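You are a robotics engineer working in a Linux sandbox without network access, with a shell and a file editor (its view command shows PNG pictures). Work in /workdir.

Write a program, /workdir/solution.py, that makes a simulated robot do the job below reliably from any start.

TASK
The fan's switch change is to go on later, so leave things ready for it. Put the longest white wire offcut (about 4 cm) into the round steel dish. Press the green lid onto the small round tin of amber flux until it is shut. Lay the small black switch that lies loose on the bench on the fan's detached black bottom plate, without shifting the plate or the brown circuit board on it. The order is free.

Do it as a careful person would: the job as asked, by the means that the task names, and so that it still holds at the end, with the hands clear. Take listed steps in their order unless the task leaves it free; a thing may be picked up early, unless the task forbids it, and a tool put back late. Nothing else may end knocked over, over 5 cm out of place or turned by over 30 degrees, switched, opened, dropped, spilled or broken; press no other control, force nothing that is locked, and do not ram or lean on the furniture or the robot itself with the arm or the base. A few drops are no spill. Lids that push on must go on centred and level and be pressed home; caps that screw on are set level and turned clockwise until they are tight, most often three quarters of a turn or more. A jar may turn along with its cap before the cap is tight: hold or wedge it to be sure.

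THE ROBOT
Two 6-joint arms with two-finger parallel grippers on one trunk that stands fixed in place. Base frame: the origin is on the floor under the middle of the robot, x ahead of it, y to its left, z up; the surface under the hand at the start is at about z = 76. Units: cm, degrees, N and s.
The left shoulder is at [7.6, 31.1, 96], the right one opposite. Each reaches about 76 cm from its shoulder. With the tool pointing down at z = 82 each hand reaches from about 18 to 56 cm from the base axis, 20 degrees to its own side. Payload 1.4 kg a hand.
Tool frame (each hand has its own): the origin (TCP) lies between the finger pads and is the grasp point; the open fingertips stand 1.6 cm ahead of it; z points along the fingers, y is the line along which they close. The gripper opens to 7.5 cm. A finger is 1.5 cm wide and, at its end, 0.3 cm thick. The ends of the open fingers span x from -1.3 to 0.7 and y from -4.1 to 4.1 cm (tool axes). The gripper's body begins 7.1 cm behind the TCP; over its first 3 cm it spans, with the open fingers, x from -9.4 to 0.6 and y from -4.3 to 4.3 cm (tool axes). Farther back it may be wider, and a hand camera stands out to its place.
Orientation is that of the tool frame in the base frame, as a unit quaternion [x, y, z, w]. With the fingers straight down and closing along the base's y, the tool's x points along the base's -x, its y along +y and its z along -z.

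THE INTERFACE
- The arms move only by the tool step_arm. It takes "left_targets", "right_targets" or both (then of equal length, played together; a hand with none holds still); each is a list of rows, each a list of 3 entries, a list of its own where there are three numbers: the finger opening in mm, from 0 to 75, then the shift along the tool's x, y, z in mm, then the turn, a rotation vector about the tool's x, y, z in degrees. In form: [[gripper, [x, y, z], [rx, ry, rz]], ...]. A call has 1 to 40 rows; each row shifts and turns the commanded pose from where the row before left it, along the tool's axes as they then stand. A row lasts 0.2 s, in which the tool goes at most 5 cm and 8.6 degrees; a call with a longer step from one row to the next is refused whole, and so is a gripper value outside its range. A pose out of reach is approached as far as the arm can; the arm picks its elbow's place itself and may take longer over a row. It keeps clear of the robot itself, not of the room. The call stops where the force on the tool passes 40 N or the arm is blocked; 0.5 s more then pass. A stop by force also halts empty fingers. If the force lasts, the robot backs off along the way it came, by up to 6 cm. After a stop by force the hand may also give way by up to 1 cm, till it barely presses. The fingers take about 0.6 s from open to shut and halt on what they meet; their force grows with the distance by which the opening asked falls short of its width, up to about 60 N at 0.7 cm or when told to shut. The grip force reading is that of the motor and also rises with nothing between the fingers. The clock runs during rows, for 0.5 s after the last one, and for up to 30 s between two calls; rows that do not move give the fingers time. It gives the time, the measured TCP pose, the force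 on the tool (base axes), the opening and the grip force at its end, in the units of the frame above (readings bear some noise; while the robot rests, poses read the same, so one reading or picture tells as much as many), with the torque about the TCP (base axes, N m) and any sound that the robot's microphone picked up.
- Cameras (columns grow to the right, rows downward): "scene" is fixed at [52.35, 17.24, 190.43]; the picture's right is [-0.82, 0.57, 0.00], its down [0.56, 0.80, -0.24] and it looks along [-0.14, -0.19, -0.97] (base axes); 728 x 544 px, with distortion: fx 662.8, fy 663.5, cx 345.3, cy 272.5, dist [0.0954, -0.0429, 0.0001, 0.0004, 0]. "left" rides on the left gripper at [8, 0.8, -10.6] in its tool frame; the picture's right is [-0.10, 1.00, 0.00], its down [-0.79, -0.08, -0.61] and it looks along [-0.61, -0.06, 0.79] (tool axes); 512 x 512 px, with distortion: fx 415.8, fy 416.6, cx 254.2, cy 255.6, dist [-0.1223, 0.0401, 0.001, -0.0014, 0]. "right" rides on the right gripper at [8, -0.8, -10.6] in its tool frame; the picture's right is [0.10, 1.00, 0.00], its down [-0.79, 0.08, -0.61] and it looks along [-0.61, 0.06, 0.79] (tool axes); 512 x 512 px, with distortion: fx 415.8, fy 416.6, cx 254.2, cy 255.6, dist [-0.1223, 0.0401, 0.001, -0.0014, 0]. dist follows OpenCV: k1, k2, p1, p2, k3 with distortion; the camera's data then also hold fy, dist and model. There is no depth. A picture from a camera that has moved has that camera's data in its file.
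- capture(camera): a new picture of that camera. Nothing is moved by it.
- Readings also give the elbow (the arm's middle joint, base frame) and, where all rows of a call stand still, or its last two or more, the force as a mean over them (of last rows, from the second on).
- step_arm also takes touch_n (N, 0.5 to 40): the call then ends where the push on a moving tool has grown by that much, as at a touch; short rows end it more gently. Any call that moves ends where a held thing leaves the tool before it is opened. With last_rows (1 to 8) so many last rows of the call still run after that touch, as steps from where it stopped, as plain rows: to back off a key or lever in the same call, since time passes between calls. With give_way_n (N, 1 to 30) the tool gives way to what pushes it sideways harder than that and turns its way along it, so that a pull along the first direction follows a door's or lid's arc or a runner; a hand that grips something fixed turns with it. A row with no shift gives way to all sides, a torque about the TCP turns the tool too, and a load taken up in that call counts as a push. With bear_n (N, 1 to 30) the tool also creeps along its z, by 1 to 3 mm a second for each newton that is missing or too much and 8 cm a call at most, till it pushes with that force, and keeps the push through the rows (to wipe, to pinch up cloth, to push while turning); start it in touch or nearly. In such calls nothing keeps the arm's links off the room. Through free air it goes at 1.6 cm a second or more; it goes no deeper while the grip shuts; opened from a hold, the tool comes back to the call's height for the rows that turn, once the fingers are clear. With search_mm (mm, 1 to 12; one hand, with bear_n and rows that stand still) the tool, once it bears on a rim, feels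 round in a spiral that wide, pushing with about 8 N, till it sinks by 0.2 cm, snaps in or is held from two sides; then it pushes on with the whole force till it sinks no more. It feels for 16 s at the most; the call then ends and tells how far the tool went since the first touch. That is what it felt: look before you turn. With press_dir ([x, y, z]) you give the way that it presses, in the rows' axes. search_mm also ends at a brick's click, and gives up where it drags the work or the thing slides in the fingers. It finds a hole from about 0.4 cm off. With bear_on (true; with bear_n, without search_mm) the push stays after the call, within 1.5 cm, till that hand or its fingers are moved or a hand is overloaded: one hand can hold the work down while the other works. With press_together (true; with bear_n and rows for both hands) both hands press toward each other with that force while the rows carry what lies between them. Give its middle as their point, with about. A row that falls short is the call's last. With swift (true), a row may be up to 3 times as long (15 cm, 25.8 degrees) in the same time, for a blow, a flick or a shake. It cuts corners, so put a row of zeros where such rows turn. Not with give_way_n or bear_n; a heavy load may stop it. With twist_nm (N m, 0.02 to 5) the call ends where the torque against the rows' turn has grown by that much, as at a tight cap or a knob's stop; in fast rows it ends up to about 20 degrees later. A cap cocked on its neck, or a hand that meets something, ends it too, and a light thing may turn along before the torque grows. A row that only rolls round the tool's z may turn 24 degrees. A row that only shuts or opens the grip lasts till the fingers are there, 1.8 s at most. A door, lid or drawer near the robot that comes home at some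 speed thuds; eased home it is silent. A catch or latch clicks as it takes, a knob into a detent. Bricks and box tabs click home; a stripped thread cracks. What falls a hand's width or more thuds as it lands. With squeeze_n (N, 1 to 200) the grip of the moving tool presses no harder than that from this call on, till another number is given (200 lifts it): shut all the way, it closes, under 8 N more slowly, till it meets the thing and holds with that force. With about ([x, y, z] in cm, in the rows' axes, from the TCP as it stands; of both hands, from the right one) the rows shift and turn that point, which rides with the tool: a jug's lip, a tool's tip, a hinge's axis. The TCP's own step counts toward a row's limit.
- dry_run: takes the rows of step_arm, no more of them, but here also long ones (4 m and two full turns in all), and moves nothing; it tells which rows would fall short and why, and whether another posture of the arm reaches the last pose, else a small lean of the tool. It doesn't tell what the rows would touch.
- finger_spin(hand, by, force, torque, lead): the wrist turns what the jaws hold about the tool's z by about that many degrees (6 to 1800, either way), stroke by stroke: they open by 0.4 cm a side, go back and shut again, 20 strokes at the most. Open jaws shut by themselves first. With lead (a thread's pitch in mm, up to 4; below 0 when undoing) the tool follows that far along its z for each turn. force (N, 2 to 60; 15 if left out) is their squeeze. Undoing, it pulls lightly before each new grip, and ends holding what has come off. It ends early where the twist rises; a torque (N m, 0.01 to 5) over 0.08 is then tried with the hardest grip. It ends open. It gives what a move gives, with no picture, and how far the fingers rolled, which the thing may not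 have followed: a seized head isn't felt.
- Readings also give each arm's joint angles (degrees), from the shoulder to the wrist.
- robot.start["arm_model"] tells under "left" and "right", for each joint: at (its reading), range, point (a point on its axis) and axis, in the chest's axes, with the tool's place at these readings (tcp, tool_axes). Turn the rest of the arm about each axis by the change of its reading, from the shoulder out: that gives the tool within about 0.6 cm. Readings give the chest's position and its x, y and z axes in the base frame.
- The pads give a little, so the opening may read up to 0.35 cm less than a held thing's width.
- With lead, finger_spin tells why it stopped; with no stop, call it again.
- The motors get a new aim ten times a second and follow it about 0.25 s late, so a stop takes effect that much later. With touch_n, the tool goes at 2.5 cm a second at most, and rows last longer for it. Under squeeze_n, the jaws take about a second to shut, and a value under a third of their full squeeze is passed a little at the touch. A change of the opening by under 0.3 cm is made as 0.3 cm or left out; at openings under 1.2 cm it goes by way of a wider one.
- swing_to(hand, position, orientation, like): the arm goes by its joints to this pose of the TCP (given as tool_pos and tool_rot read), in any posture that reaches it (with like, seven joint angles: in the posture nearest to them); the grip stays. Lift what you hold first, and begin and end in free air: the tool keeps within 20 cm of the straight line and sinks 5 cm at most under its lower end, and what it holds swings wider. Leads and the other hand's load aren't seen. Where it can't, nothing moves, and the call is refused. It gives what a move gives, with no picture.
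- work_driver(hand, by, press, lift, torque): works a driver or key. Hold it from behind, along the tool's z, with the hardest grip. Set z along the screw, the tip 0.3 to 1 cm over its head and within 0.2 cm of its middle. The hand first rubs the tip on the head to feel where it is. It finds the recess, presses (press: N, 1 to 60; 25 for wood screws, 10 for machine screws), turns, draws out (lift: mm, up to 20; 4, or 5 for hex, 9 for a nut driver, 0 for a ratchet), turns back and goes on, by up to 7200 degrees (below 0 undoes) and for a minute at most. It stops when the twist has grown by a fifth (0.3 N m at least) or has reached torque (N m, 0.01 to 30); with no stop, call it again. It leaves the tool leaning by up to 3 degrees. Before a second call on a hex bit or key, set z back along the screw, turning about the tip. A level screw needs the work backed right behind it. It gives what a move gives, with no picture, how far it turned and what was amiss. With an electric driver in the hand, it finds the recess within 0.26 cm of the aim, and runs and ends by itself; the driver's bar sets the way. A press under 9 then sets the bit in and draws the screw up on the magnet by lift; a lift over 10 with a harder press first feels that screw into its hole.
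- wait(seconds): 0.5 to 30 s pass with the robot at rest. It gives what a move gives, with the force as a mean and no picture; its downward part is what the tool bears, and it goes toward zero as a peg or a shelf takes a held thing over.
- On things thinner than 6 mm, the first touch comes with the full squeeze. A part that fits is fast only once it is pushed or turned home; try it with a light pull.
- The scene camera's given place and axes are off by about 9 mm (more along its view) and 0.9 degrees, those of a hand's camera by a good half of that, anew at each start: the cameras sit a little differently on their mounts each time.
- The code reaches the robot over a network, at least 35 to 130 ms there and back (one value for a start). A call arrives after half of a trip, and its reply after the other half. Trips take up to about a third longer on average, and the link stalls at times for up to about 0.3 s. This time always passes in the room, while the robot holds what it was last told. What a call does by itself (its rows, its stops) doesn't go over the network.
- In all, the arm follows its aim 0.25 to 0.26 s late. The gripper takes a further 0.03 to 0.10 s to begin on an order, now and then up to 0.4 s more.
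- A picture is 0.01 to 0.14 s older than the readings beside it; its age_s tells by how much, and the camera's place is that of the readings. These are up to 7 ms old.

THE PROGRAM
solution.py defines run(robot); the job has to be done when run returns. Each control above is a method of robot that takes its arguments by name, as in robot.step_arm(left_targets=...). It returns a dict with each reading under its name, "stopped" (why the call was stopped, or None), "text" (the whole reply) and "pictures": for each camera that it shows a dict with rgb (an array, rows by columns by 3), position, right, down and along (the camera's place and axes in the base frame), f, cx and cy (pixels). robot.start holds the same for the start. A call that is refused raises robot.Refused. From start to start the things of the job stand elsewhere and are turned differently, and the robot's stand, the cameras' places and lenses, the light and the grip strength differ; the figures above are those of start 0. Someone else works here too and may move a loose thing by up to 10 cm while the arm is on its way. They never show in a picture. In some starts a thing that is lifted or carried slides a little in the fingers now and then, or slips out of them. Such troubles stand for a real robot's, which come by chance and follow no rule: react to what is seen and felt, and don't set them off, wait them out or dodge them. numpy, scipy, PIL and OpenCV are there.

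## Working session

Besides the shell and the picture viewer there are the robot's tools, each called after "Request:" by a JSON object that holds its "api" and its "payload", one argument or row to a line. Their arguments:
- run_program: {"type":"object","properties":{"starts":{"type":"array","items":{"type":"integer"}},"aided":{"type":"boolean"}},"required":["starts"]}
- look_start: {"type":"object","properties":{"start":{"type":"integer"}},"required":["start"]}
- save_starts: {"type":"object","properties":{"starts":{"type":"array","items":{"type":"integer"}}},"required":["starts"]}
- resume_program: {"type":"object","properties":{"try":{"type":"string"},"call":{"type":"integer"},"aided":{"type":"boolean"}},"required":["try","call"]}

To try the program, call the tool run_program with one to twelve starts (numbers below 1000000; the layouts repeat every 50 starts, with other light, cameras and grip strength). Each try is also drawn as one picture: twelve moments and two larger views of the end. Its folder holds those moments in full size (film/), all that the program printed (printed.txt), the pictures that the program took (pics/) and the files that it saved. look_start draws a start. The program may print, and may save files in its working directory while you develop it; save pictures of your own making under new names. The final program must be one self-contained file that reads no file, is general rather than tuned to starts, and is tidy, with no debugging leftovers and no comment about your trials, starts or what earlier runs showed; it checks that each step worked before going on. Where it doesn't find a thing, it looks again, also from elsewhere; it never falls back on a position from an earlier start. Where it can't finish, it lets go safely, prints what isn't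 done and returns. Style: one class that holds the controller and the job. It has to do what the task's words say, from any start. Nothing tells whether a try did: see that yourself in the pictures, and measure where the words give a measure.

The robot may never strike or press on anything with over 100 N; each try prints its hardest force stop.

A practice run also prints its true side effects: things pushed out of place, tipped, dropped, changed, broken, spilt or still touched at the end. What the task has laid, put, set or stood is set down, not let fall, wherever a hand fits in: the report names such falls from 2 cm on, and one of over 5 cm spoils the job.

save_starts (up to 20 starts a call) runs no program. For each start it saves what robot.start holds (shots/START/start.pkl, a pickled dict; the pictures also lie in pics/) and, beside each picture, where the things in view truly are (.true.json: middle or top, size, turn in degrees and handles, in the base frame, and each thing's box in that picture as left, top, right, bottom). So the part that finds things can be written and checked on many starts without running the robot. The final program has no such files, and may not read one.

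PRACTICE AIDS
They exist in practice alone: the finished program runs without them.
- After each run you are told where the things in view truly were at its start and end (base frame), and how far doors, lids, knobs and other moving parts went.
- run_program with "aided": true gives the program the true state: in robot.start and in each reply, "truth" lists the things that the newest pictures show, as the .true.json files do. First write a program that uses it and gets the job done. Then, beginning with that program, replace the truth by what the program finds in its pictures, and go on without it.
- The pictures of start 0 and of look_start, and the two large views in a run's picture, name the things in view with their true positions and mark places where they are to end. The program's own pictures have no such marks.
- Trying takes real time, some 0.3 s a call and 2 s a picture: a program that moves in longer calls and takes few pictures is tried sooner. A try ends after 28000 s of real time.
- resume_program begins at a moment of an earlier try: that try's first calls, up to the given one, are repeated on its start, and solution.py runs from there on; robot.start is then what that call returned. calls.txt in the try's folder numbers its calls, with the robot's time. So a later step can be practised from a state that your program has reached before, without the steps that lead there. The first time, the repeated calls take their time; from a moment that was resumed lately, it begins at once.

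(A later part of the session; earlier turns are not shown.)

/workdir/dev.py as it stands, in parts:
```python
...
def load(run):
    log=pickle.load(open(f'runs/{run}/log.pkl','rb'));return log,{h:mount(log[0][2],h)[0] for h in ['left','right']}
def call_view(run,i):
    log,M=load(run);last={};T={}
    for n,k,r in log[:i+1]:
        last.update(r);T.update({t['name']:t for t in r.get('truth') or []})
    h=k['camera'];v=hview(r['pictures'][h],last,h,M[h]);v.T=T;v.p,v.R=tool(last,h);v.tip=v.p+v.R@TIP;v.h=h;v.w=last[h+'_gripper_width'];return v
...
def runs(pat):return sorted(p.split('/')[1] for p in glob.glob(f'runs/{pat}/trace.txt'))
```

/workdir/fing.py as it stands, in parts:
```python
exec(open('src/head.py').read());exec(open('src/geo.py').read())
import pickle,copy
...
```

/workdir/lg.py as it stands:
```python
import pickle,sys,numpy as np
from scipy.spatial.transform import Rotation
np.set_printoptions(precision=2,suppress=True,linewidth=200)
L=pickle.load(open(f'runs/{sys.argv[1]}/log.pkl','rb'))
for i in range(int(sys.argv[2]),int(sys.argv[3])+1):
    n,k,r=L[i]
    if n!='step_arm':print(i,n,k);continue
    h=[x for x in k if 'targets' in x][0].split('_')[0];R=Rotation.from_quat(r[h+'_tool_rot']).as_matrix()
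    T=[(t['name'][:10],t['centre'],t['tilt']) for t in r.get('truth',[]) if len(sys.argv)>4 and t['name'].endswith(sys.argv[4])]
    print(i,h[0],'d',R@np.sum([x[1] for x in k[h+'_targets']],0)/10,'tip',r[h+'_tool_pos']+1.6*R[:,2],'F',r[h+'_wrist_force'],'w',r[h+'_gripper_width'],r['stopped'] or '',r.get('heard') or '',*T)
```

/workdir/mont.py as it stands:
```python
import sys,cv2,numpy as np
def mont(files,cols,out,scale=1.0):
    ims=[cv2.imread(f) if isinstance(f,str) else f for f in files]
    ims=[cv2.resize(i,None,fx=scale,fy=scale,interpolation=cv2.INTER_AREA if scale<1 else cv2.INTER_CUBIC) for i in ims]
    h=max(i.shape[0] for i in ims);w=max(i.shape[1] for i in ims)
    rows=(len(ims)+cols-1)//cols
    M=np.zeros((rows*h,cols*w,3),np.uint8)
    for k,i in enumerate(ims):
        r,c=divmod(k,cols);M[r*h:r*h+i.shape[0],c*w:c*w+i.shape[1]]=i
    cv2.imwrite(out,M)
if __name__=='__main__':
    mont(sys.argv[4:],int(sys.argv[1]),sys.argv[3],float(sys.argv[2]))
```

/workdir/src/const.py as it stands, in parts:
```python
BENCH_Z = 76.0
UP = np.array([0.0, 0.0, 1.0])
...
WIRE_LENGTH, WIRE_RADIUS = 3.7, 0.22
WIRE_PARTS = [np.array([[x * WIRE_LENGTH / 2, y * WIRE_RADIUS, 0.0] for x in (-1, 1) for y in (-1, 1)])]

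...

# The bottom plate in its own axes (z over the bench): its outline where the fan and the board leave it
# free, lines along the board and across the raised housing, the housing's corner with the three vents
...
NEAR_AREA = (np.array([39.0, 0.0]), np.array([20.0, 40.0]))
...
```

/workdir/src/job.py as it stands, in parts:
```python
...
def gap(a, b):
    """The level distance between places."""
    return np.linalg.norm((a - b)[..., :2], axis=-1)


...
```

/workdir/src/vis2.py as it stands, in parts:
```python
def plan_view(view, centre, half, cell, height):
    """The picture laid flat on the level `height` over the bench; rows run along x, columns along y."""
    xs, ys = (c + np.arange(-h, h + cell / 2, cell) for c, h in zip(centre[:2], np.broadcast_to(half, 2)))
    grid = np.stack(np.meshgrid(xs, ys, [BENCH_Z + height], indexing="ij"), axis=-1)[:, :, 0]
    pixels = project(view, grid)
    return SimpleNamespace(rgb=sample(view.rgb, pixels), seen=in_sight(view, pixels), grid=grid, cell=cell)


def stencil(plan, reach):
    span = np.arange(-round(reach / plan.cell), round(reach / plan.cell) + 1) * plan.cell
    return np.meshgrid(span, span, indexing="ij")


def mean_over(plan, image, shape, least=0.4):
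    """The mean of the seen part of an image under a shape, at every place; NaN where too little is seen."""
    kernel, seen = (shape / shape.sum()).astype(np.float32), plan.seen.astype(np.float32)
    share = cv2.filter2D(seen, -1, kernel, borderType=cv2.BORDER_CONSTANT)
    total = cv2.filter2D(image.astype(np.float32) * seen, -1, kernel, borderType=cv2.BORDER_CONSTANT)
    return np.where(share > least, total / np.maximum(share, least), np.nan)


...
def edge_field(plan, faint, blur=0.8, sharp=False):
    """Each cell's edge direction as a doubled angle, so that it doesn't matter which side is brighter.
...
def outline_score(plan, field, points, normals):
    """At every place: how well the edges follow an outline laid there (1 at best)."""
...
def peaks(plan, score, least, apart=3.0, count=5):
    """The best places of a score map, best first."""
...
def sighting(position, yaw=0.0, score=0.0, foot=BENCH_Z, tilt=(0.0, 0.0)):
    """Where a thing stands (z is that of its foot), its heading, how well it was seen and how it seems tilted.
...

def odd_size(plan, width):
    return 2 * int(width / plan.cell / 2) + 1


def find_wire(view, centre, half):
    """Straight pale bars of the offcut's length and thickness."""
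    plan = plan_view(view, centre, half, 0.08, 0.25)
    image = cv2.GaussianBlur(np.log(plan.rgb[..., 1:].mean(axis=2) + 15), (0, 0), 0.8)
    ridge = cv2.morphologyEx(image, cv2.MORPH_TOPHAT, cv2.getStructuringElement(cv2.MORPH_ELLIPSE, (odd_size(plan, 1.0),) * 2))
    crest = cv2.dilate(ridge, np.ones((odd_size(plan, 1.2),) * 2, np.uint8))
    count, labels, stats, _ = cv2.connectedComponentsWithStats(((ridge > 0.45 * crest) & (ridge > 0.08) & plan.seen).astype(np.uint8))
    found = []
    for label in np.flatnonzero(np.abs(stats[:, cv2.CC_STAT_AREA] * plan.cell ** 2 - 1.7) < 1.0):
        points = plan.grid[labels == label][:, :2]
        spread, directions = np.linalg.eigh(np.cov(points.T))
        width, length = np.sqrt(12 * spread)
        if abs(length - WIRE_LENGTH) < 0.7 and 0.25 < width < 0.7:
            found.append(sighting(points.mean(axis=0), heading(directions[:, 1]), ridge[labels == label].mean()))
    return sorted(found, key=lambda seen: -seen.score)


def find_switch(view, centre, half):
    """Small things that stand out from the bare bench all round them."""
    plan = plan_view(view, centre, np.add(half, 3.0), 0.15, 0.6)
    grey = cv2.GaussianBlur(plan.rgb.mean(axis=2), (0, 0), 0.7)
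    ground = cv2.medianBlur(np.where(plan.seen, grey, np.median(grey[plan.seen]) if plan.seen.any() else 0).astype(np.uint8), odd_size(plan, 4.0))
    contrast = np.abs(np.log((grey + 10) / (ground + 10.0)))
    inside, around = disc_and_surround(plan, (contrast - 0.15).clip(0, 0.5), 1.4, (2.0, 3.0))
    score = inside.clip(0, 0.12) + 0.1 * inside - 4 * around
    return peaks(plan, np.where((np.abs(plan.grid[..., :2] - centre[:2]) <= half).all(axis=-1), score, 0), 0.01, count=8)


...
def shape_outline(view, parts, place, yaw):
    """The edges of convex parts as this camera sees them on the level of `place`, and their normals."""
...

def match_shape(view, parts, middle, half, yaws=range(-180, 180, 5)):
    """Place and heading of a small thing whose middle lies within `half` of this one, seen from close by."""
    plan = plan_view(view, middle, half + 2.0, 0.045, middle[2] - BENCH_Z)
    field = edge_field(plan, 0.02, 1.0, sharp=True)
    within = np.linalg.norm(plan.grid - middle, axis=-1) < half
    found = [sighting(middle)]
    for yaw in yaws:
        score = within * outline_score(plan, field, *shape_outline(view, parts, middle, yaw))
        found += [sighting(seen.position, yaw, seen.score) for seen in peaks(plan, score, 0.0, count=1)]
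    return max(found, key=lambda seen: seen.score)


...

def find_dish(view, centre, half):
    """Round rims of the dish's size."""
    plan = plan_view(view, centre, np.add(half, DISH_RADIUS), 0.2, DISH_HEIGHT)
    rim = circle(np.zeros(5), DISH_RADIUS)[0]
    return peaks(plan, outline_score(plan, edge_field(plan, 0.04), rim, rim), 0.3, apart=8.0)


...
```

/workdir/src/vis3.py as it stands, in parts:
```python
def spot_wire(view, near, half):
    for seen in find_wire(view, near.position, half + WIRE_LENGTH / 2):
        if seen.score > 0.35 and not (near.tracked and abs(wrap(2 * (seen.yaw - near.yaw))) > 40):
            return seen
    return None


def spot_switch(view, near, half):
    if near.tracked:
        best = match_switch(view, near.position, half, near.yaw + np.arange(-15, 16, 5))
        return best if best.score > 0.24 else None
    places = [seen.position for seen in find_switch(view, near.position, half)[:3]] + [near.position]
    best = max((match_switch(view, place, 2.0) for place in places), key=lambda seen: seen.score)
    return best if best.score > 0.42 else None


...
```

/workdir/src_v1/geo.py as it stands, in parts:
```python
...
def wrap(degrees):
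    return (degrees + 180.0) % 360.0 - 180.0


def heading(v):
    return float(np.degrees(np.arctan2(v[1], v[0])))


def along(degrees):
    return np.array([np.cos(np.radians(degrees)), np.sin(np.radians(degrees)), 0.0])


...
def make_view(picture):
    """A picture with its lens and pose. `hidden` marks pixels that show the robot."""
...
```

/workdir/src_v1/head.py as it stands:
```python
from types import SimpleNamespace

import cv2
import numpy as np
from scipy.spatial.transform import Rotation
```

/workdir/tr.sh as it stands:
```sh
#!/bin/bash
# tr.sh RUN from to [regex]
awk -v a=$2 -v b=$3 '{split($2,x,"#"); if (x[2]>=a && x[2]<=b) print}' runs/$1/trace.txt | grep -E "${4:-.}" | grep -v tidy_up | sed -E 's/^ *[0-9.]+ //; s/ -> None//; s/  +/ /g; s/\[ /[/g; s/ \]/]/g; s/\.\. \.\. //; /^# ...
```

View /workdir/v/a.png

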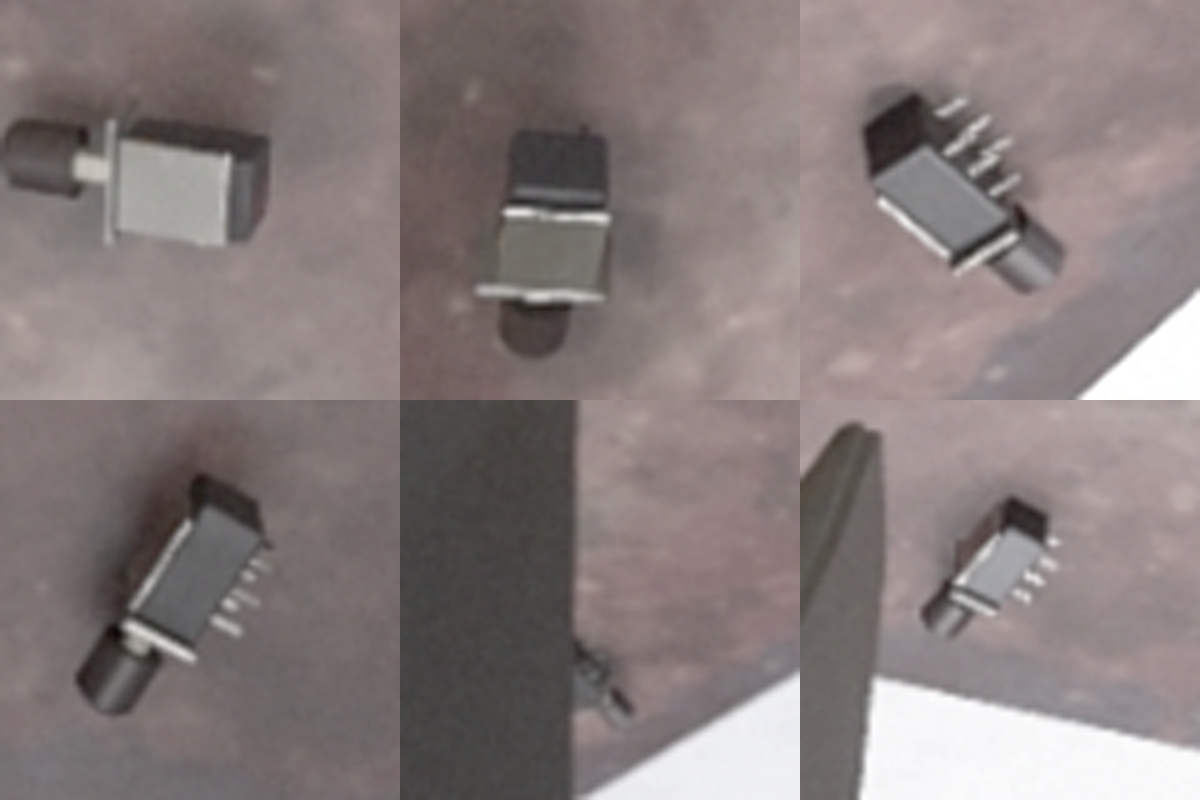

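```bash
cd /workdir && grep -h "match_" runs/01[03]*/trace.txt | awk '{print $3,$NF}' | sort | tr '\n' ' ' | sed 's/match_//g'; echo
cp src/vis2.py /tmp/vis2_old.py; cp src/const.py /tmp/const_old.py
python3 - <<'E'
def sub(f,a,b):
    s=open(f).read(); assert s.count(a)==1,(f,a,s.count(a)); open(f,'w').write(s.replace(a,b))
s=open('src/vis2.py').read(); a=s.index('def odd_size'); b=s.index('def find_switch')
s=s[:a]+'''def find_wire(view, centre, half):
    """Pale bars that run straight for the offcut's length, and end there."""
    plan = plan_view(view, centre, np.add(half, 3.0), 0.09, WIRE_RADIUS)
    image = np.log(plan.rgb[..., 1:].mean(axis=2) + 15)
    (u, v), piece = stencil(plan, 0.9), WIRE_LENGTH / 3
    found = []
    for yaw in range(0, 180, 5):
        cos, sin, _ = along(yaw)
        bar, left, right = (mean_over(plan, image, (np.abs(u * cos + v * sin) < piece / 2)
                                      & (np.abs(v * cos - u * sin - side) < 0.13), 0.8) for side in (0.0, 0.5, -0.5))
        ridges = [np.roll(bar - np.maximum(left, right), (along(yaw)[:2] * k * piece / plan.cell).round().astype(int), (0, 1))
                  for k in (-1, 0, 1, -2.1, 2.1)]
        score = np.min(ridges[:3], axis=0) - np.fmax(np.fmax(*ridges[3:]), 0.0)
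        found += [sighting(seen.position, yaw, seen.score) for seen in peaks(plan, score, 0.1, count=2)]
    return sorted(found, key=lambda seen: -seen.score)


'''+s[b:]
s=s.replace("odd_size(plan, 4.0)","27")
a=s.index('def match_shape'); b=s.index('def find_dish')
s=s[:a]+'''def match_shape(view, shapes, middle, half, yaws=range(-180, 180, 5)):
    """Place and heading of a small thing of one of these shapes, within `half` of `middle`, seen from close by."""
    plan = plan_view(view, middle, half + 2.0, 0.045, middle[2] - BENCH_Z)
    field = edge_field(plan, 0.02, 1.0, sharp=True)
    within = np.linalg.norm(plan.grid - middle, axis=-1) < half
    found = [sighting(middle)]
    for parts, yaw in product(shapes, yaws):
        score = within * outline_score(plan, field, *shape_outline(view, parts, middle, yaw))
        found += [sighting(seen.position, yaw, seen.score) for seen in peaks(plan, score, 0.0, count=1)]
    return max(found, key=lambda seen: seen.score)


def match_wire(view, foot, half):
    return match_shape(view, [[WIRE_SHAPE]], foot + WIRE_RADIUS * UP, half)


def match_switch(view, foot, half, yaws=range(-180, 180, 5)):
    shapes = []
    for roll, dip in SWITCH_RESTS:
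        axes = Rotation.from_euler("xy", [roll, dip], degrees=True)
        body, cover, flange, button = (axes.apply(part) for part in SWITCH_PARTS)
        shapes.append([body, button] + [part[np.argsort(-part[:, 2])[:4]] for part in (body if roll else cover, flange)])
    return match_shape(view, shapes, foot + SWITCH_MIDDLE * UP, half, yaws)


'''+s[b:]
open('src/vis2.py','w').write(s)
sub('src/head.py','from types','from itertools import product\nfrom types')
s=open('src/const.py').read(); a=s.index('WIRE_PARTS'); b=s.index('# The bottom plate in')
s=s[:a]+'''WIRE_SHAPE = np.array(list(product((-1, 1), (-1, 1), (0,)))) * [WIRE_LENGTH / 2, WIRE_RADIUS, 0.0]

# The switch (x toward the button, from where it is gripped): body, bright cover, flange and button.
# It rests on its pins, a side or its cover (roll, dip of the button), its axis SWITCH_MIDDLE over the ground.
SWITCH_PARTS = [np.array(list(product((-1.08, 0.3), (-0.49, 0.49), (-0.35, 0.44)))),
                np.array(list(product((-0.88, 0.3), (-0.5, 0.5), (0.42,)))),
                np.array(list(product((0.33, 0.43), (-0.7, 0.7), (-0.4, 0.6)))),
                np.array([[x, 0.38 * np.cos(a), 0.38 * np.sin(a)]
                          for x in (1.0, 1.7) for a in np.arange(8) * np.pi / 4])]
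SWITCH_DIP, SWITCH_MIDDLE = 16.0, 0.6
SWITCH_RESTS = ((0, SWITCH_DIP), (90, -9.0), (-90, -9.0), (180, -6.0))

'''+s[b:]
open('src/const.py','w').write(s)
sub('src/vis3.py','''    for seen in find_wire(view, near.position, half + WIRE_LENGTH / 2):
        if seen.score > 0.35 and''','''    for seen in find_wire(view, near.position, half):
        if seen.score > 0.3 and''')
E
cat > t24.py <<'E'
from dev import *
import time
# wire on all hand pictures in which it lies on the bench and is in view
lo=[];fa=[]
for run in runs(sys.argv[1]):
    log,_=load(run); o=[]
    for i,(n,k,r) in enumerate(log):
        T={t['name']:t for t in r.get('truth') or []}
        if n=='capture' and k['camera']!='scene' and 'white wire offcut' in T and T['white wire offcut']['centre'][2]<76.4:
            v=call_view(run,i); c=np.array(T['white wire offcut']['centre'])
            if gap(c,v.tip)>6 or len(o)>9: continue
            F=find_wire(v,c,9.0); good=[s for s in F if gap(s.position,c)<4.2 and abs(wrap(2*(s.yaw-T['white wire offcut']['yaw'])))<30]
            bad=[s for s in F if not good or gap(s.position,good[0].position)>2]
            o.append('%.2f/%.2f'%(good[0].score if good else 0,bad[0].score if bad else 0))
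    print(run,*o)
E
time python3 t24.py '013*'
```

```text
switch s0.39 switch s0.40 switch s0.41 switch s0.44 switch s0.46 switch s0.47 switch s0.47 switch s0.48 switch s0.49 switch s0.49 switch s0.50 switch s0.53 wire s0.36 wire s0.39 wire s0.42 wire s0.54 wire s0.58 wire s0.61 wire s0.64 wire s0.65 wire s0.65 wire s0.66 wire s0.70 wire s0.72 wire s0.75 wire s0.76 wire s0.76 
013_start12 0.85/0.36 0.88/0.41 0.90/0.46 0.62/0.52 0.38/0.24 0.84/0.36 0.87/0.38 0.91/0.49 0.83/0.52 0.37/0.23
013_start13 0.91/0.00 0.86/0.00 0.64/0.00 0.81/0.26 0.94/0.20 1.09/0.23 1.07/0.18 0.90/0.23
013_start14 0.88/0.00 0.87/0.00 0.94/0.00 0.86/0.00 0.83/0.00
013_start16 0.81/0.51 0.86/0.41 1.03/0.42 1.05/0.55 0.72/0.14
013_start17 0.64/0.00 0.81/0.14 0.62/0.00 0.95/0.15 0.73/0.00 0.85/0.00 0.00/0.00 0.74/0.00
013_start18 0.77/0.21 0.57/0.20 0.63/0.15 0.91/0.18 0.85/0.00 0.83/0.00 0.74/0.00 0.84/0.00 1.00/0.00
013_start19 0.68/0.38 0.78/0.49 0.69/0.30 0.77/0.21 0.80/0.18
013_start5 0.86/0.39 0.80/0.11 0.89/0.23 0.96/0.29 0.96/0.26
real	0m56.780s
user	0m56.357s
sys	0m0.503s
```

```bash
cd /workdir && cat > t25.py <<'E'
from dev import *
o=[]
for s in range(40):
    d=pickle.load(open(f'shots/{s}/start.pkl','rb')); v=make_view(d['pictures']['scene'])
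    J=json.load(open(glob.glob(f'shots/{s}/**/*scene*.true.json',recursive=True)[0])); T={t['name']:t for t in (J if isinstance(J,list) else J['things'])}
    c=np.array(T['white wire offcut']['centre']); F=find_wire(v,*NEAR_AREA)
    good=[x for x in F if gap(x.position,c)<5 and abs(wrap(2*(x.yaw-T['white wire offcut']['yaw'])))<30]
    bad=[x for x in F if not good or gap(x.position,good[0].position)>2]
    o.append('%d:%.2f/%.2f%s'%(s,good[0].score if good else 0,bad[0].score if bad else 0,'@%.0f,%.0f'%tuple(bad[0].position[:2]) if bad and bad[0].score>.25 else ''))
print(*o)
E
time python3 t25.py
```

```text
0:0.77/0.84@49,-39 1:0.82/0.82@47,-38 2:0.65/0.70@42,-41 3:0.59/0.67@44,-41 4:0.78/0.74@47,-38 5:0.84/0.50@53,29 6:0.87/1.03@42,-41 7:0.65/0.52@48,-40 8:0.70/0.82@47,-39 9:0.78/0.36@37,-38 10:0.59/0.73@42,-37 11:0.66/0.64@48,-39 12:0.67/0.78@46,-37 13:0.63/0.32@49,-16 14:0.71/0.91@47,-42 15:0.69/0.80@45,-40 16:0.59/0.70@47,-40 17:0.76/0.84@47,-38 18:0.63/0.76@44,-39 19:0.72/0.82@47,-40 20:0.61/0.74@42,-41 21:0.82/0.90@47,-38 22:0.67/0.61@46,-38 23:0.66/0.83@39,-41 24:0.70/0.35@54,-14 25:0.56/0.71@45,-39 26:0.78/0.34@20,-13 27:0.64/0.64@51,-36 28:0.75/0.72@48,-40 29:0.74/0.88@43,-41 30:0.76/0.71@47,-38 31:0.72/0.86@46,-41 32:0.56/0.68@47,-37 33:0.82/0.80@47,-38 34:0.83/0.37@58,-15 35:0.60/0.80@41,-41 36:0.71/0.74@52,-38 37:0.71/1.06@41,-40 38:0.64/0.38@59,13 39:0.67/0.83@42,-41
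real	3m12.970s
user	3m4.747s
sys	0m8.472s
```

```bash
cd /workdir && python3 - <<'E'
def sub(f,a,b):
    s=open(f).read(); assert s.count(a)==1,(f,a,s.count(a)); open(f,'w').write(s.replace(a,b))
s=open('src/vis2.py').read(); a=s.index('def find_wire'); b=s.index('def find_switch')
s=s[:a]+'''def find_wire(view, centre, half):
    """Straight pale bars of the offcut's length and thickness; its thin tail is left out."""
    plan = plan_view(view, centre, half, 0.08, WIRE_RADIUS)
    image = cv2.GaussianBlur(np.log(plan.rgb[..., 1:].mean(axis=2) + 15), (0, 0), 0.8)
    image = cv2.morphologyEx(image, cv2.MORPH_OPEN, np.ones((3, 3), np.uint8))
    ridge = cv2.morphologyEx(image, cv2.MORPH_TOPHAT, cv2.getStructuringElement(cv2.MORPH_ELLIPSE, (13, 13)))
    crest = cv2.dilate(ridge, np.ones((15, 15), np.uint8))
    found = []
    for share in (0.45, 0.65):
        bars = (ridge > share * crest) & (ridge > 0.08) & plan.seen
        _, labels, stats, _ = cv2.connectedComponentsWithStats(bars.astype(np.uint8))
        for label in np.flatnonzero(np.abs(stats[:, cv2.CC_STAT_AREA] * plan.cell ** 2 - 1.7) < 1.0):
            points = plan.grid[labels == label][:, :2]
            spread, directions = np.linalg.eigh(np.cov(points.T))
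            width, length = np.sqrt(12 * spread)
            if abs(length - WIRE_LENGTH) < 0.7 and 0.25 < width < 0.7:
                found.append(sighting(points.mean(axis=0), heading(directions[:, 1]), ridge[labels == label].mean()))
    return sorted(found, key=lambda seen: -seen.score)


'''+s[b:]
open('src/vis2.py','w').write(s)
sub('src/vis2.py','''def match_wire(view, foot, half):
    return match_shape(view, [[WIRE_SHAPE]], foot + WIRE_RADIUS * UP, half)''','''def match_wire(view, foot, half, yaws=range(0, 180, 5)):
    return match_shape(view, [[WIRE_SHAPE]], foot + WIRE_RADIUS * UP, half, yaws)''')
sub('src/vis2.py',"def match_shape(view, shapes, middle, half, yaws=range(-180, 180, 5)):","def match_shape(view, shapes, middle, half, yaws):")
s=open('src/vis3.py').read(); a=s.index('def spot_wire'); b=s.index('def spot_switch')
s=s[:a]+'''def spot_wire(view, near, half):
    if near.tracked:
        best = match_wire(view, near.position, half, near.yaw + np.arange(-9, 10, 3))
        return best if best.score > 0.35 else None
    return next((seen for seen in find_wire(view, near.position, half + WIRE_LENGTH / 2) if seen.score > 0.25), None)


'''+s[b:]
open('src/vis3.py','w').write(s)
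E
sed -i "s/o.append('%.2f\/%.2f'%(good\[0\].score if good else 0,bad\[0\].score if bad else 0))/m=match_wire(v,(good[0].position if good else np.r_[v.tip[:2],76]),2.5,T['white wire offcut']['yaw']+np.arange(-9,10,3));m2=match_wire(v,m.position+5*along(m.yaw+90),2.5,m.yaw+np.arange(-9,10,3));o.append('%.2f\/%.2f[%.2f d%.1f \/%.2f]'%(good[0].score if good else 0,bad[0].score if bad else 0,m.score,gap(m.position,good[0].position) if good else -1,m2.score))/; s/len(o)>9/len(o)>5/" t24.py
(python3 t25.py > /tmp/o25 &) ; python3 t24.py '013*'; sleep 20; cat /tmp/o25
```

```text
013_start12 0.76/0.16[0.83 d0.0 /0.23] 0.81/0.00[0.87 d0.1 /0.27] 0.82/0.00[0.88 d0.2 /0.29] 0.78/0.00[0.87 d0.1 /0.29] 0.00/0.00[0.79 d-1.0 /0.29] 0.76/0.16[0.83 d0.1 /0.21]
013_start13 0.93/0.00[0.92 d0.1 /0.06] 0.84/0.00[0.86 d0.0 /0.09] 0.58/0.00[0.83 d0.1 /0.09] 0.80/0.22[0.88 d0.0 /0.09] 0.90/0.21[0.87 d0.0 /0.11] 0.98/0.24[0.87 d0.1 /0.10]
013_start14 0.76/0.00[0.91 d0.0 /0.08] 0.77/0.00[0.89 d0.0 /0.08] 0.79/0.00[0.88 d0.1 /0.08] 0.82/0.00[0.87 d0.1 /0.08] 0.82/0.00[0.86 d0.2 /0.10]
013_start16 0.75/0.00[0.90 d0.1 /0.24] 0.86/0.00[0.89 d0.0 /0.30] 0.97/0.00[0.89 d0.0 /0.29] 0.98/0.18[0.88 d0.0 /0.32] 0.91/0.00[0.87 d0.1 /0.32]
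013_start17 0.65/0.37[0.92 d0.0 /0.04] 0.74/0.00[0.91 d0.0 /0.06] 0.61/0.00[0.92 d0.0 /0.06] 0.86/0.00[0.92 d0.0 /0.04] 0.68/0.00[0.91 d0.0 /0.06] 0.82/0.00[0.92 d0.0 /0.08]
013_start18 0.69/0.24[0.88 d0.0 /0.29] 0.55/0.17[0.89 d0.0 /0.29] 0.55/0.00[0.91 d0.1 /0.48] 0.78/0.00[0.89 d0.0 /0.11] 0.77/0.00[0.89 d0.0 /0.09] 0.74/0.00[0.90 d0.0 /0.07]
013_start19 0.65/0.21[0.89 d0.1 /0.09] 0.75/0.14[0.90 d0.0 /0.09] 0.69/0.13[0.88 d0.0 /0.08] 0.88/0.14[0.87 d0.1 /0.09] 0.84/0.00[0.88 d0.1 /0.12]
013_start5 0.75/0.40[0.91 d0.0 /0.07] 0.68/0.20[0.93 d0.0 /0.06] 0.76/0.21[0.92 d0.0 /0.08] 0.84/0.00[0.90 d0.1 /0.06] 0.91/0.33[0.89 d0.1 /0.07]
0:0.69/0.83@49,-39 1:0.71/0.49@49,-9 2:0.62/0.49@48,-9 3:0.54/0.36@24,35 4:0.67/0.42@47,-9 5:0.73/0.38@32,26 6:0.73/0.36@49,-3 7:0.59/0.66@57,-40 8:0.63/0.81@47,-39 9:0.68/0.29@43,-32 10:0.56/0.44@50,-1 11:0.62/0.53@49,-39 12:0.58/0.36@48,-8 13:0.66/0.44@49,-16 14:0.63/0.48@23,-35 15:0.63/0.24 16:0.52/0.41@49,-10 17:0.67/0.22 18:0.56/0.78@44,-39 19:0.65/0.47@54,-9 20:0.62/0.72@45,-39 21:0.71/0.41@49,-9 22:0.56/0.45@48,-9 23:0.61/0.49@53,-34 24:0.60/0.42@54,-14 25:0.51/0.72@45,-39 26:0.67/0.29@27,-18 27:0.56/0.41@58,-35 28:0.66/0.46@50,-10 29:0.65/0.51@51,-5 30:0.63/0.42@50,-8 31:0.62/0.43@53,-4 32:0.65/0.38@49,-7 33:0.68/0.46@49,-10 34:0.74/0.27@39,-18 35:0.57/0.45@48,-3 36:0.69/0.39@54,-10 37:0.64/0.50@48,-4 38:0.58/0.45@25,-16 39:0.62/0.34@27,26
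```

```bash
cd /workdir && python3 - <<'E'
def sub(f,a,b):
    s=open(f).read(); assert s.count(a)==1,(f,a,s.count(a)); open(f,'w').write(s.replace(a,b))
s=open('src/vis2.py').read(); a=s.index('    found = []\n    for share'); b=s.index('def find_switch')
s=s[:a]+'''    bars = (ridge > 0.48 * crest) & (ridge > 0.08) & plan.seen
    _, labels, stats, _ = cv2.connectedComponentsWithStats(bars.astype(np.uint8))
    found = []
    for label in np.flatnonzero(np.abs(stats[:, cv2.CC_STAT_AREA] * plan.cell ** 2 - 1.7) < 1.0):
        points = plan.grid[labels == label][:, :2]
        spread, directions = np.linalg.eigh(np.cov(points.T))
        width, length = np.sqrt(12 * spread)
        if abs(length - WIRE_LENGTH) < 0.7 and 0.25 < width < 0.7:
            found.append(sighting(points.mean(axis=0), heading(directions[:, 1]), ridge[labels == label].mean()))
    return sorted(found, key=lambda seen: -seen.score)


'''+s[b:]
open('src/vis2.py','w').write(s)
sub('src/vis3.py','best if best.score > 0.35 else None\n    return next((seen for seen in find_wire(view, near.position, half + WIRE_LENGTH / 2) if seen.score > 0.25)','best if best.score > 0.55 else None\n    return next((seen for seen in find_wire(view, near.position, half + WIRE_LENGTH / 2) if seen.score > 0.3)')
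E
cat > t26.py <<'E'
from dev import *
for i in (267,275,285):
    v=call_view('013_start12',i); print([(s.position,round(s.score,2)) for s in find_wire(v,np.array([44,1,76.]),9)])
# switch: untracked spot on first looks, incl. side-lying and false places
import time
for run in runs('01[03]*'):
    log,_=load(run); o=[]
    for i,(n,k,r) in enumerate(log):
        T={t['name']:t for t in r.get('truth') or []}
        if n=='capture' and k['camera']!='scene' and 'new power switch' in T and T['new power switch']['centre'][2]<77:
            v=call_view(run,i); t=T['new power switch']; c=np.array(t['centre'])*[1,1,0]+[0,0,76]
            if gap(c,v.tip)>(16 if t['tilt']>20 else 5) or (len(o)>2 and t['tilt']<20): continue
            P=[s.position for s in find_switch(v,c,9)[:3]]+[c,c+[4,4,0],c-[4,4,0]]; t0=time.time(); M=[match_switch(v,p,2.0) for p in P]
            b=max(M,key=lambda s:s.score); bad=[m.score for m in M if gap(m.position,b.position)>2.5]
            o.append('%s%.2f(dy%d d%.1f)/%.2f'%('S' if t['tilt']>20 else '',b.score,wrap(b.yaw-t['yaw']),gap(b.position,c),max(bad+[0])))
    print(run,*o,'%.1fs'%(time.time()-t0),flush=True)
E
(python3 t25.py > /tmp/o25 &) ; timeout 560 python3 t26.py; cat /tmp/o25
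```

```text
[(array([43.97,  0.98, 76.  ]), 0.85)]
[(array([43.95,  0.98, 76.  ]), 0.86)]
[(array([44.12,  1.35, 76.  ]), 0.91)]
010_start10 0.59(dy-6 d1.2)/0.10 0.48(dy-6 d1.5)/0.10 0.48(dy-6 d1.5)/0.24 8.7s
010_start11 0.63(dy1 d1.3)/0.08 0.60(dy-4 d0.8)/0.26 0.57(dy-4 d0.7)/0.25 8.7s
010_start3 0.65(dy0 d1.1)/0.13 0.56(dy0 d1.1)/0.17 0.56(dy0 d1.0)/0.22 8.7s
010_start4 0.62(dy-2 d1.1)/0.36 0.58(dy-2 d1.5)/0.28 0.53(dy-2 d1.8)/0.24 9.4s
010_start5 0.57(dy8 d0.9)/0.23 0.54(dy3 d0.8)/0.21 0.58(dy3 d0.8)/0.24 8.6s
010_start9 0.64(dy-2 d1.1)/0.27 0.58(dy-2 d1.2)/0.27 0.53(dy-2 d1.0)/0.27 8.7s
013_start12 0.60(dy-5 d0.7)/0.26 0.59(dy-5 d0.8)/0.29 0.56(dy169 d0.8)/0.16 4.5s
013_start13 0.56(dy0 d0.3)/0.36 0.58(dy0 d0.3)/0.33 0.55(dy0 d0.5)/0.32 8.4s
013_start14 0.59(dy1 d1.4)/0.30 0.51(dy-4 d2.0)/0.24 0.52(dy-4 d1.5)/0.22 8.5s
013_start16 0.60(dy2 d0.6)/0.25 0.51(dy2 d0.9)/0.25 0.52(dy2 d0.5)/0.25 9.2s
013_start17 0.64(dy-2 d1.3)/0.09 0.56(dy-2 d1.2)/0.31 0.57(dy-2 d1.4)/0.24 8.6s
013_start18 0.64(dy3 d1.0)/0.09 0.56(dy3 d1.2)/0.07 0.50(dy3 d1.1)/0.19 7.2s
013_start19 0.65(dy1 d0.5)/0.11 0.59(dy1 d0.7)/0.13 S0.47(dy5 d0.5)/0.24 S0.50(dy0 d0.4)/0.23 S0.48(dy5 d1.0)/0.19 S0.50(dy0 d0.5)/0.26 S0.50(dy0 d0.5)/0.24 7.4s
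013_start5 0.52(dy8 d1.0)/0.22 0.50(dy-177 d1.1)/0.22 0.52(dy3 d1.0)/0.22 9.1s
0:0.64/0.78@49,-39 1:0.66/0.29@48,26 2:0.57/0.41@48,-9 3:0.50/0.37@24,35 4:0.62/0.22 5:0.68/0.00 6:0.69/0.37@49,-3 7:0.54/0.30@50,20 8:0.59/0.76@47,-39 9:0.63/0.31@43,-32 10:0.52/0.23 11:0.57/0.54@49,-39 12:0.54/0.37@48,-8 13:0.61/0.25 14:0.59/0.49@23,-35 15:0.59/0.42@52,-8 16:0.49/0.27@24,-12 17:0.62/0.24 18:0.52/0.73@44,-39 19:0.60/0.47@58,-37 20:0.57/0.73@45,-39 21:0.66/0.46@35,-28 22:0.52/0.24 23:0.57/0.38@47,-5 24:0.56/0.25 25:0.47/0.66@45,-39 26:0.62/0.35@49,-8 27:0.52/0.00 28:0.61/0.31@21,-18 29:0.61/0.30@28,-3 30:0.59/0.20 31:0.58/0.24 32:0.60/0.33@49,-7 33:0.63/0.47@49,-10 34:0.68/0.27@39,-18 35:0.53/0.27@50,-40 36:0.65/0.40@54,-10 37:0.60/0.35@58,-15 38:0.54/0.18 39:0.58/0.34@28,22
```

```bash
cd /workdir && ./tr.sh 013_start5 125 193 "lid|tin|XX|lower|release|!!" 250 | grep -v "survey\|choose"; python3 lg.py 013_start5 176 194 "tin lid" | cut -c1-220
```

```text
#136 lower left [35.1 -14.54 76.32] 1.50 -> True tip [35.12 -14.68 76.63] lag 1.59 w 7.49 F 5.0
#137 sight left lid 2.50 0.36 -> [35.02 -14.66 75.93] y0 s0.99 t[-1.14 0.79] tip [35.12 -14.68 76.63] lag 1.59 w 7.49 F 5.0 TRUE [35.1, -14.2, 76.4] y58.0 t0
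#141 pick left lid .. tip [35.17 -14.79 80.04] lag 0.42 w 5.74 F -0.6
#143 sight left tin 5.00 -> [32.33 24.02 75.68] y0 s0.83 t[-0.15 0.19] tip [33.96 23.35 82.02] lag -0.28 w 5.74 F -1.2 TRUE [32.1, 24.2, 76.9] y-53.0 t0
#147 lid_over_rim left [32.33 24.02 77.48] [-0. 0. 0.] -> [32.34 24.16 80.99 -0. 0.03] [32.39 24.09 77.5] tip [32.32 24.18 81.4] lag -0.11 w 5.74 F -1.1 TRUE lid-tin [-0.1 0.1 4.8] t1 askew 1.4
#150 lid_over_rim left [32.39 24.09 77.5] [-0. 0. 0.] -> [32.45 24.13 80.35 -0. 0.01] [32.37 24.09 77.48] tip [32.43 24.14 80.75] lag 0.27 w 5.74 F 2.3 TRUE lid-tin [0.1 0. 4.2] t0 askew 0.8
#152 lid_over_rim left [32.37 24.09 77.48] [-0. 0. 0.] -> [32.33 24.13 79.52 -0. 0.] [32.52 23.99 77.24] tip [32.29 24.15 79.96] lag 0.23 w 5.74 F 2.0 TRUE lid-tin [-0.1 0.1 3.4] t0 askew 0.4
#164 lower left [32.49 24.04 77.67] 1.80 -> True tip [32.6 24.02 77.6] lag 0.87 w 5.74 F 9.0 TRUE lid-tin [0.2 0. 1.1] t7
#167 release left tip [31.88 24.17 80.87] lag -0.36 w 7.10 F -2.3 TRUE lid-tin [0.2 0. 1.1] t7
#167 seat_lid left tip [31.88 24.17 80.87] lag -0.36 w 7.10 F -2.3
#168 sight left lid 2.50 -> [32.49 24.03 77.35] y0 s0.91 t[-0.76 7.24] tip [31.88 24.17 80.87] lag -0.36 w 7.10 F -2.3 TRUE [32.3, 24.2, 78.0] y103.0 t7
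#179 lower left [32.78 23.96 78.22] 1.50 -> True tip [32.78 23.97 78.44] lag 1.01 w 0.00 F 10.9 TRUE lid-tin [0.2 0. 1.1] t8
#190 !! ['stops so far: 1, the hardest at 48 N', 'stopped in row 1 (left hand): the force on the tool passed its limit at 48 N (the readings are from after the stop); the commanded pose is now the measured one']
#191 !! ['stops so far: 1, the hardest at 48 N']
#192 !! ['stops so far: 1, the hardest at 48 N']
#192 XX press_lid Setback('stopped in row 1 (left hand): the force on the tool passed its limit at 48 N (the readings are from after the stop); the commanded pose is now the measured one')
#193 !! ['stops so far: 1, the hardest at 48 N']
176 l d [ 0.02  0.02 -0.25] tip [32.73 23.92 78.5 ] F [-0.1, -0.1, 2.8] w 0.0   ('flux tin l', [32.3, 24.2, 78.0], 7)
177 l d [ 0.03  0.02 -0.25] tip [32.75 23.94 78.47] F [-3.0, 0.0, 6.3] w 0.0   ('flux tin l', [32.3, 24.2, 78.0], 8)
178 l d [ 0.02  0.01 -0.25] tip [32.78 24.   78.47] F [-1.3, 0.4, 7.2] w 0.0   ('flux tin l', [32.3, 24.2, 78.0], 8)
179 l d [ 0.   -0.02 -0.25] tip [32.78 23.97 78.44] F [-1.7, 0.0, 10.9] w 0.0   ('flux tin l', [32.3, 24.2, 78.0], 8)
180 l d [-0.48 -0.04 -0.01] tip [32.73 23.91 78.41] F [1.5, 0.6, 8.3] w 0.0   ('flux tin l', [32.3, 24.2, 78.0], 8)
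181 l d [-0.45 -0.   -0.01] tip [32.72 23.89 78.39] F [1.6, 1.3, 9.5] w 0.0   ('flux tin l', [32.3, 24.2, 78.0], 8)
182 l d [-0.44  0.   -0.02] tip [32.71 23.88 78.39] F [2.3, -0.3, 8.3] w 0.0   ('flux tin l', [32.3, 24.2, 78.0], 8)
183 l d [-0.44  0.01 -0.03] tip [32.68 23.88 78.42] F [1.8, 0.9, 8.2] w 0.0   ('flux tin l', [32.3, 24.2, 78.0], 7)
184 l d [-0.42  0.01 -0.03] tip [32.64 23.87 78.43] F [2.9, 1.5, 6.0] w 0.0   ('flux tin l', [32.3, 24.1, 78.0], 7)
185 l d [ 0.04 -0.   -0.5 ] tip [32.65 23.85 78.37] F [0.7, 1.0, 12.4] w 0.0   ('flux tin l', [32.3, 24.1, 78.0], 8)
186 l d [ 0.03  0.01 -0.5 ] tip [32.66 23.85 78.33] F [-2.1, 2.1, 19.5] w 0.0   ('flux tin l', [32.3, 24.1, 78.0], 8)
187 l d [ 0.02  0.01 -0.5 ] tip [32.64 23.85 78.29] F [-3.5, 3.3, 25.0] w 0.0   ('flux tin l', [32.3, 24.1, 78.0], 8)
188 l d [ 0.03  0.01 -0.5 ] tip [32.52 23.87 78.04] F [-3.7, 3.8, 30.5] w 0.0   ('flux tin l', [32.3, 24.1, 78.0], 8)
189 l d [ 0.12  0.   -0.49] tip [32.54 23.89 78.01] F [-7.0, 2.9, 35.8] w 0.0   ('flux tin l', [32.3, 24.1, 78.0], 8)
190 l d [ 0.1  -0.01 -0.49] tip [32.45 23.97 78.45] F [-1.3, 0.9, 6.2] w 0.0 stopped in row 1 (left hand): the force on the tool passed its limit at 48 N (the readings are from after the stop); the commanded pose is now 
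191 l d [ 0.09 -0.    0.02] tip [32.58 23.91 78.18] F [-3.3, 1.0, 1.6] w 0.0   ('flux tin l', [32.2, 24.2, 77.7], 0)
192 l d [ 0.02 -0.03  3.5 ] tip [32.16 24.06 81.07] F [0.4, -0.8, -3.9] w 0.0   ('flux tin l', [32.2, 24.2, 77.7], 0)
193 l d [ 0.03 -0.05  7.05] tip [32.28 24.09 88.1 ] F [1.4, -1.4, -1.8] w 0.0   ('flux tin l', [32.2, 24.2, 77.7], 0)
194 l d [-12.74  20.64  10.49] tip [25.03 47.62 97.77] F [-2.6, -5.0, -3.8] w 7.46   ('flux tin l', [32.2, 24.2, 77.7], 0)
```

```bash
cd /workdir && ./tr.sh 013_start17 84 90 . 250;  ./tr.sh 013_start17 205 322 "lid|tin|XX|lower|release|!!" 250 | grep -v "survey\|choose"; python3 lg.py 013_start17 243 266 "tin lid" | cut -c1-220
```

```text
#86 pick right lid .. tip [40.06 -3.8 78.25] lag -0.96 w 5.73 F -2.1
#87 carry right [30.74 3.43 82.3] <53,1,-0> tip [30.6 2.91 81.34] lag -0.96 w 5.73 F -2.3
#88 XX sight Setback("the tin isn't where it was")
#89 carry right [40.4 -3.57 79.41] <37,1,-0> tip [40.39 -3.55 79.65] lag 0.24 w 5.73 F -0.4
#206 lower right [28.86 2.31 79.43] 1.80 -> True tip [28.91 2.37 78.04] lag 1.19 w 5.71 F 5.8 TRUE lid-tin [-0.1 -0.3 1.3] t0
#209 release right tip [28.47 1.7 80.65] lag -0.70 w 7.10 F -1.7 TRUE lid-tin [-0.4 -0.6 1.1] t12
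#209 seat_lid right tip [28.47 1.7 80.65] lag -0.70 w 7.10 F -1.7
#210 sight right lid 2.50 -> [28.28 2.2 77.9] y0 s0.99 t[7.88 -2.19] tip [28.47 1.7 80.65] lag -0.70 w 7.10 F -1.7 TRUE [28.7, 1.0, 78.0] y57.0 t12
#222 lower right [28.46 2.44 78.71] 1.50 -> True tip [28.54 2.58 78.84] lag 1.19 w 0.00 F 5.1 TRUE lid-tin [-0.4 -0.6 1.3] t0
#246 press_lid right tip [27.93 2.53 80.58] lag -0.81 w 0.00 F -1.1 TRUE lid-tin [-0.7 -0.3 1.1] t12
#247 sight right lid 2.50 -> [27.92 2.4 77.93] y0 s0.89 t[5.28 -10.85] tip [27.93 2.53 80.58] lag -0.81 w 0.00 F -1.1 TRUE [28.3, 1.3, 78.0] y58.0 t12
#259 lower right [28.1 2.64 78.73] 1.50 -> True tip [28.17 2.75 78.85] lag 1.17 w 0.00 F 5.1 TRUE lid-tin [-0.7 -0.3 1.3] t0
#283 press_lid right tip [27.66 2.85 80.65] lag -0.70 w 0.00 F -2.1 TRUE lid-tin [-0.8 0.1 1.1] t12
#284 sight right lid 2.50 -> [27.81 2.78 77.95] y0 s0.85 t[-0.51 -11.12] tip [27.66 2.85 80.65] lag -0.70 w 0.00 F -2.1 TRUE [28.2, 1.7, 78.0] y59.0 t12
#296 lower right [27.99 3.02 78.75] 1.50 -> True tip [27.96 3.03 78.83] lag 1.13 w 0.00 F 3.6 TRUE lid-tin [-0.8 0.1 1.1] t12
#320 press_lid right tip [27.37 2.9 80.56] lag -0.76 w 0.00 F -1.9 TRUE lid-tin [-0.8 0.1 1.1] t12
#320 XX shut_tin Setback("the lid didn't snap home")
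243 r d [ 0.03  0.06 -0.5 ] tip [27.98  2.99 77.97] F [-4.3, -5.1, 35.1] w 0.0   ('flux tin l', [28.4, 1.4, 78.2], 1)
244 r d [ 0.07  0.03 -0.5 ] tip [28.01  2.9  77.89] F [-4.3, -5.4, 36.9] w 0.0   ('flux tin l', [28.5, 1.4, 78.2], 1)
245 r d [ 0.26 -0.33  8.74] tip [28.35  2.94 78.87] F [3.2, 3.1, 5.0] w 0.0   ('flux tin l', [28.5, 1.4, 78.2], 0)
246 r d [0.01 0.07 3.5 ] tip [27.93  2.53 80.58] F [-0.4, 1.1, -1.1] w 0.0   ('flux tin l', [28.3, 1.3, 78.0], 12)
247 capture {'camera': 'right'}
248 r d [0.   0.04 2.  ] tip [28.03  2.69 82.61] F [0.6, -0.2, -2.6] w 0.0   ('flux tin l', [28.3, 1.3, 78.0], 12)
249 r d [0. 0. 0.] tip [28.04  2.71 82.61] F [-0.7, 0.5, -1.3] w 0.0   ('flux tin l', [28.3, 1.3, 78.0], 12)
250 r d [ 0.16 -0.22 -3.46] tip [28.31  3.09 80.66] F [-1.0, 0.0, 1.7] w 0.0   ('flux tin l', [28.3, 1.3, 78.0], 12)
251 r d [-0.1  -0.2  -0.25] tip [28.1   2.7  80.09] F [0.1, 0.5, 1.0] w 0.0   ('flux tin l', [28.3, 1.3, 78.0], 12)
252 r d [ 0.   -0.03 -0.25] tip [28.15  2.75 79.95] F [0.2, 1.1, 2.0] w 0.0   ('flux tin l', [28.3, 1.3, 78.0], 12)
253 r d [-0.02 -0.05 -0.25] tip [28.19  2.66 79.7 ] F [-0.3, 0.6, 2.0] w 0.0   ('flux tin l', [28.3, 1.3, 78.0], 12)
254 r d [-0.04 -0.01 -0.25] tip [28.12  2.51 79.39] F [-0.1, 0.9, 1.5] w 0.0   ('flux tin l', [28.3, 1.3, 78.0], 12)
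255 r d [-0.    0.07 -0.25] tip [28.13  2.59 79.12] F [-0.9, -0.3, 2.0] w 0.0   ('flux tin l', [28.3, 1.3, 78.0], 12)
256 r d [-0.01  0.03 -0.25] tip [28.13  2.64 78.96] F [-1.2, -1.2, 1.5] w 0.0   ('flux tin l', [28.3, 1.3, 78.0], 12)
257 r d [-0.01  0.   -0.25] tip [28.21  2.68 78.88] F [-0.8, -0.5, 2.5] w 0.0   ('flux tin l', [28.4, 1.3, 78.2], 2)
258 r d [-0.05 -0.02 -0.25] tip [28.2   2.72 78.85] F [-1.4, -1.5, 2.8] w 0.0   ('flux tin l', [28.4, 1.3, 78.2], 0)
259 r d [-0.05 -0.04 -0.25] tip [28.17  2.75 78.85] F [0.8, 1.8, 5.1] w 0.0   ('flux tin l', [28.3, 1.3, 78.2], 0)
260 r d [-0.18  0.44  0.  ] tip [28.04  2.85 78.86] F [-1.0, -3.4, 4.2] w 0.0   ('flux tin l', [28.3, 1.3, 78.2], 0)
261 r d [-0.1   0.39 -0.  ] tip [28.03  2.88 78.86] F [-2.4, -5.5, 3.8] w 0.0   ('flux tin l', [28.3, 1.3, 78.2], 0)
262 r d [-0.09  0.37 -0.  ] tip [27.97  2.98 78.85] F [-0.8, -6.1, 5.2] w 0.0   ('flux tin l', [28.3, 1.4, 78.2], 0)
263 r d [-0.06  0.31 -0.  ] tip [27.7   3.23 78.85] F [-1.7, -5.5, 4.6] w 0.0   ('flux tin l', [28.2, 1.6, 78.0], 13)
264 r d [ 0.1   0.16 -0.  ] tip [27.71  3.27 78.84] F [-2.7, -4.2, 3.5] w 0.0   ('flux tin l', [28.2, 1.6, 78.0], 13)
265 r d [ 0.   -0.01 -0.5 ] tip [27.72  3.31 78.76] F [-2.0, -4.5, 5.9] w 0.0   ('flux tin l', [28.2, 1.7, 78.0], 13)
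266 r d [-0.   -0.04 -0.5 ] tip [27.72  3.35 78.72] F [-0.4, -2.6, 7.6] w 0.0   ('flux tin l', [28.2, 1.7, 78.0], 13)
```

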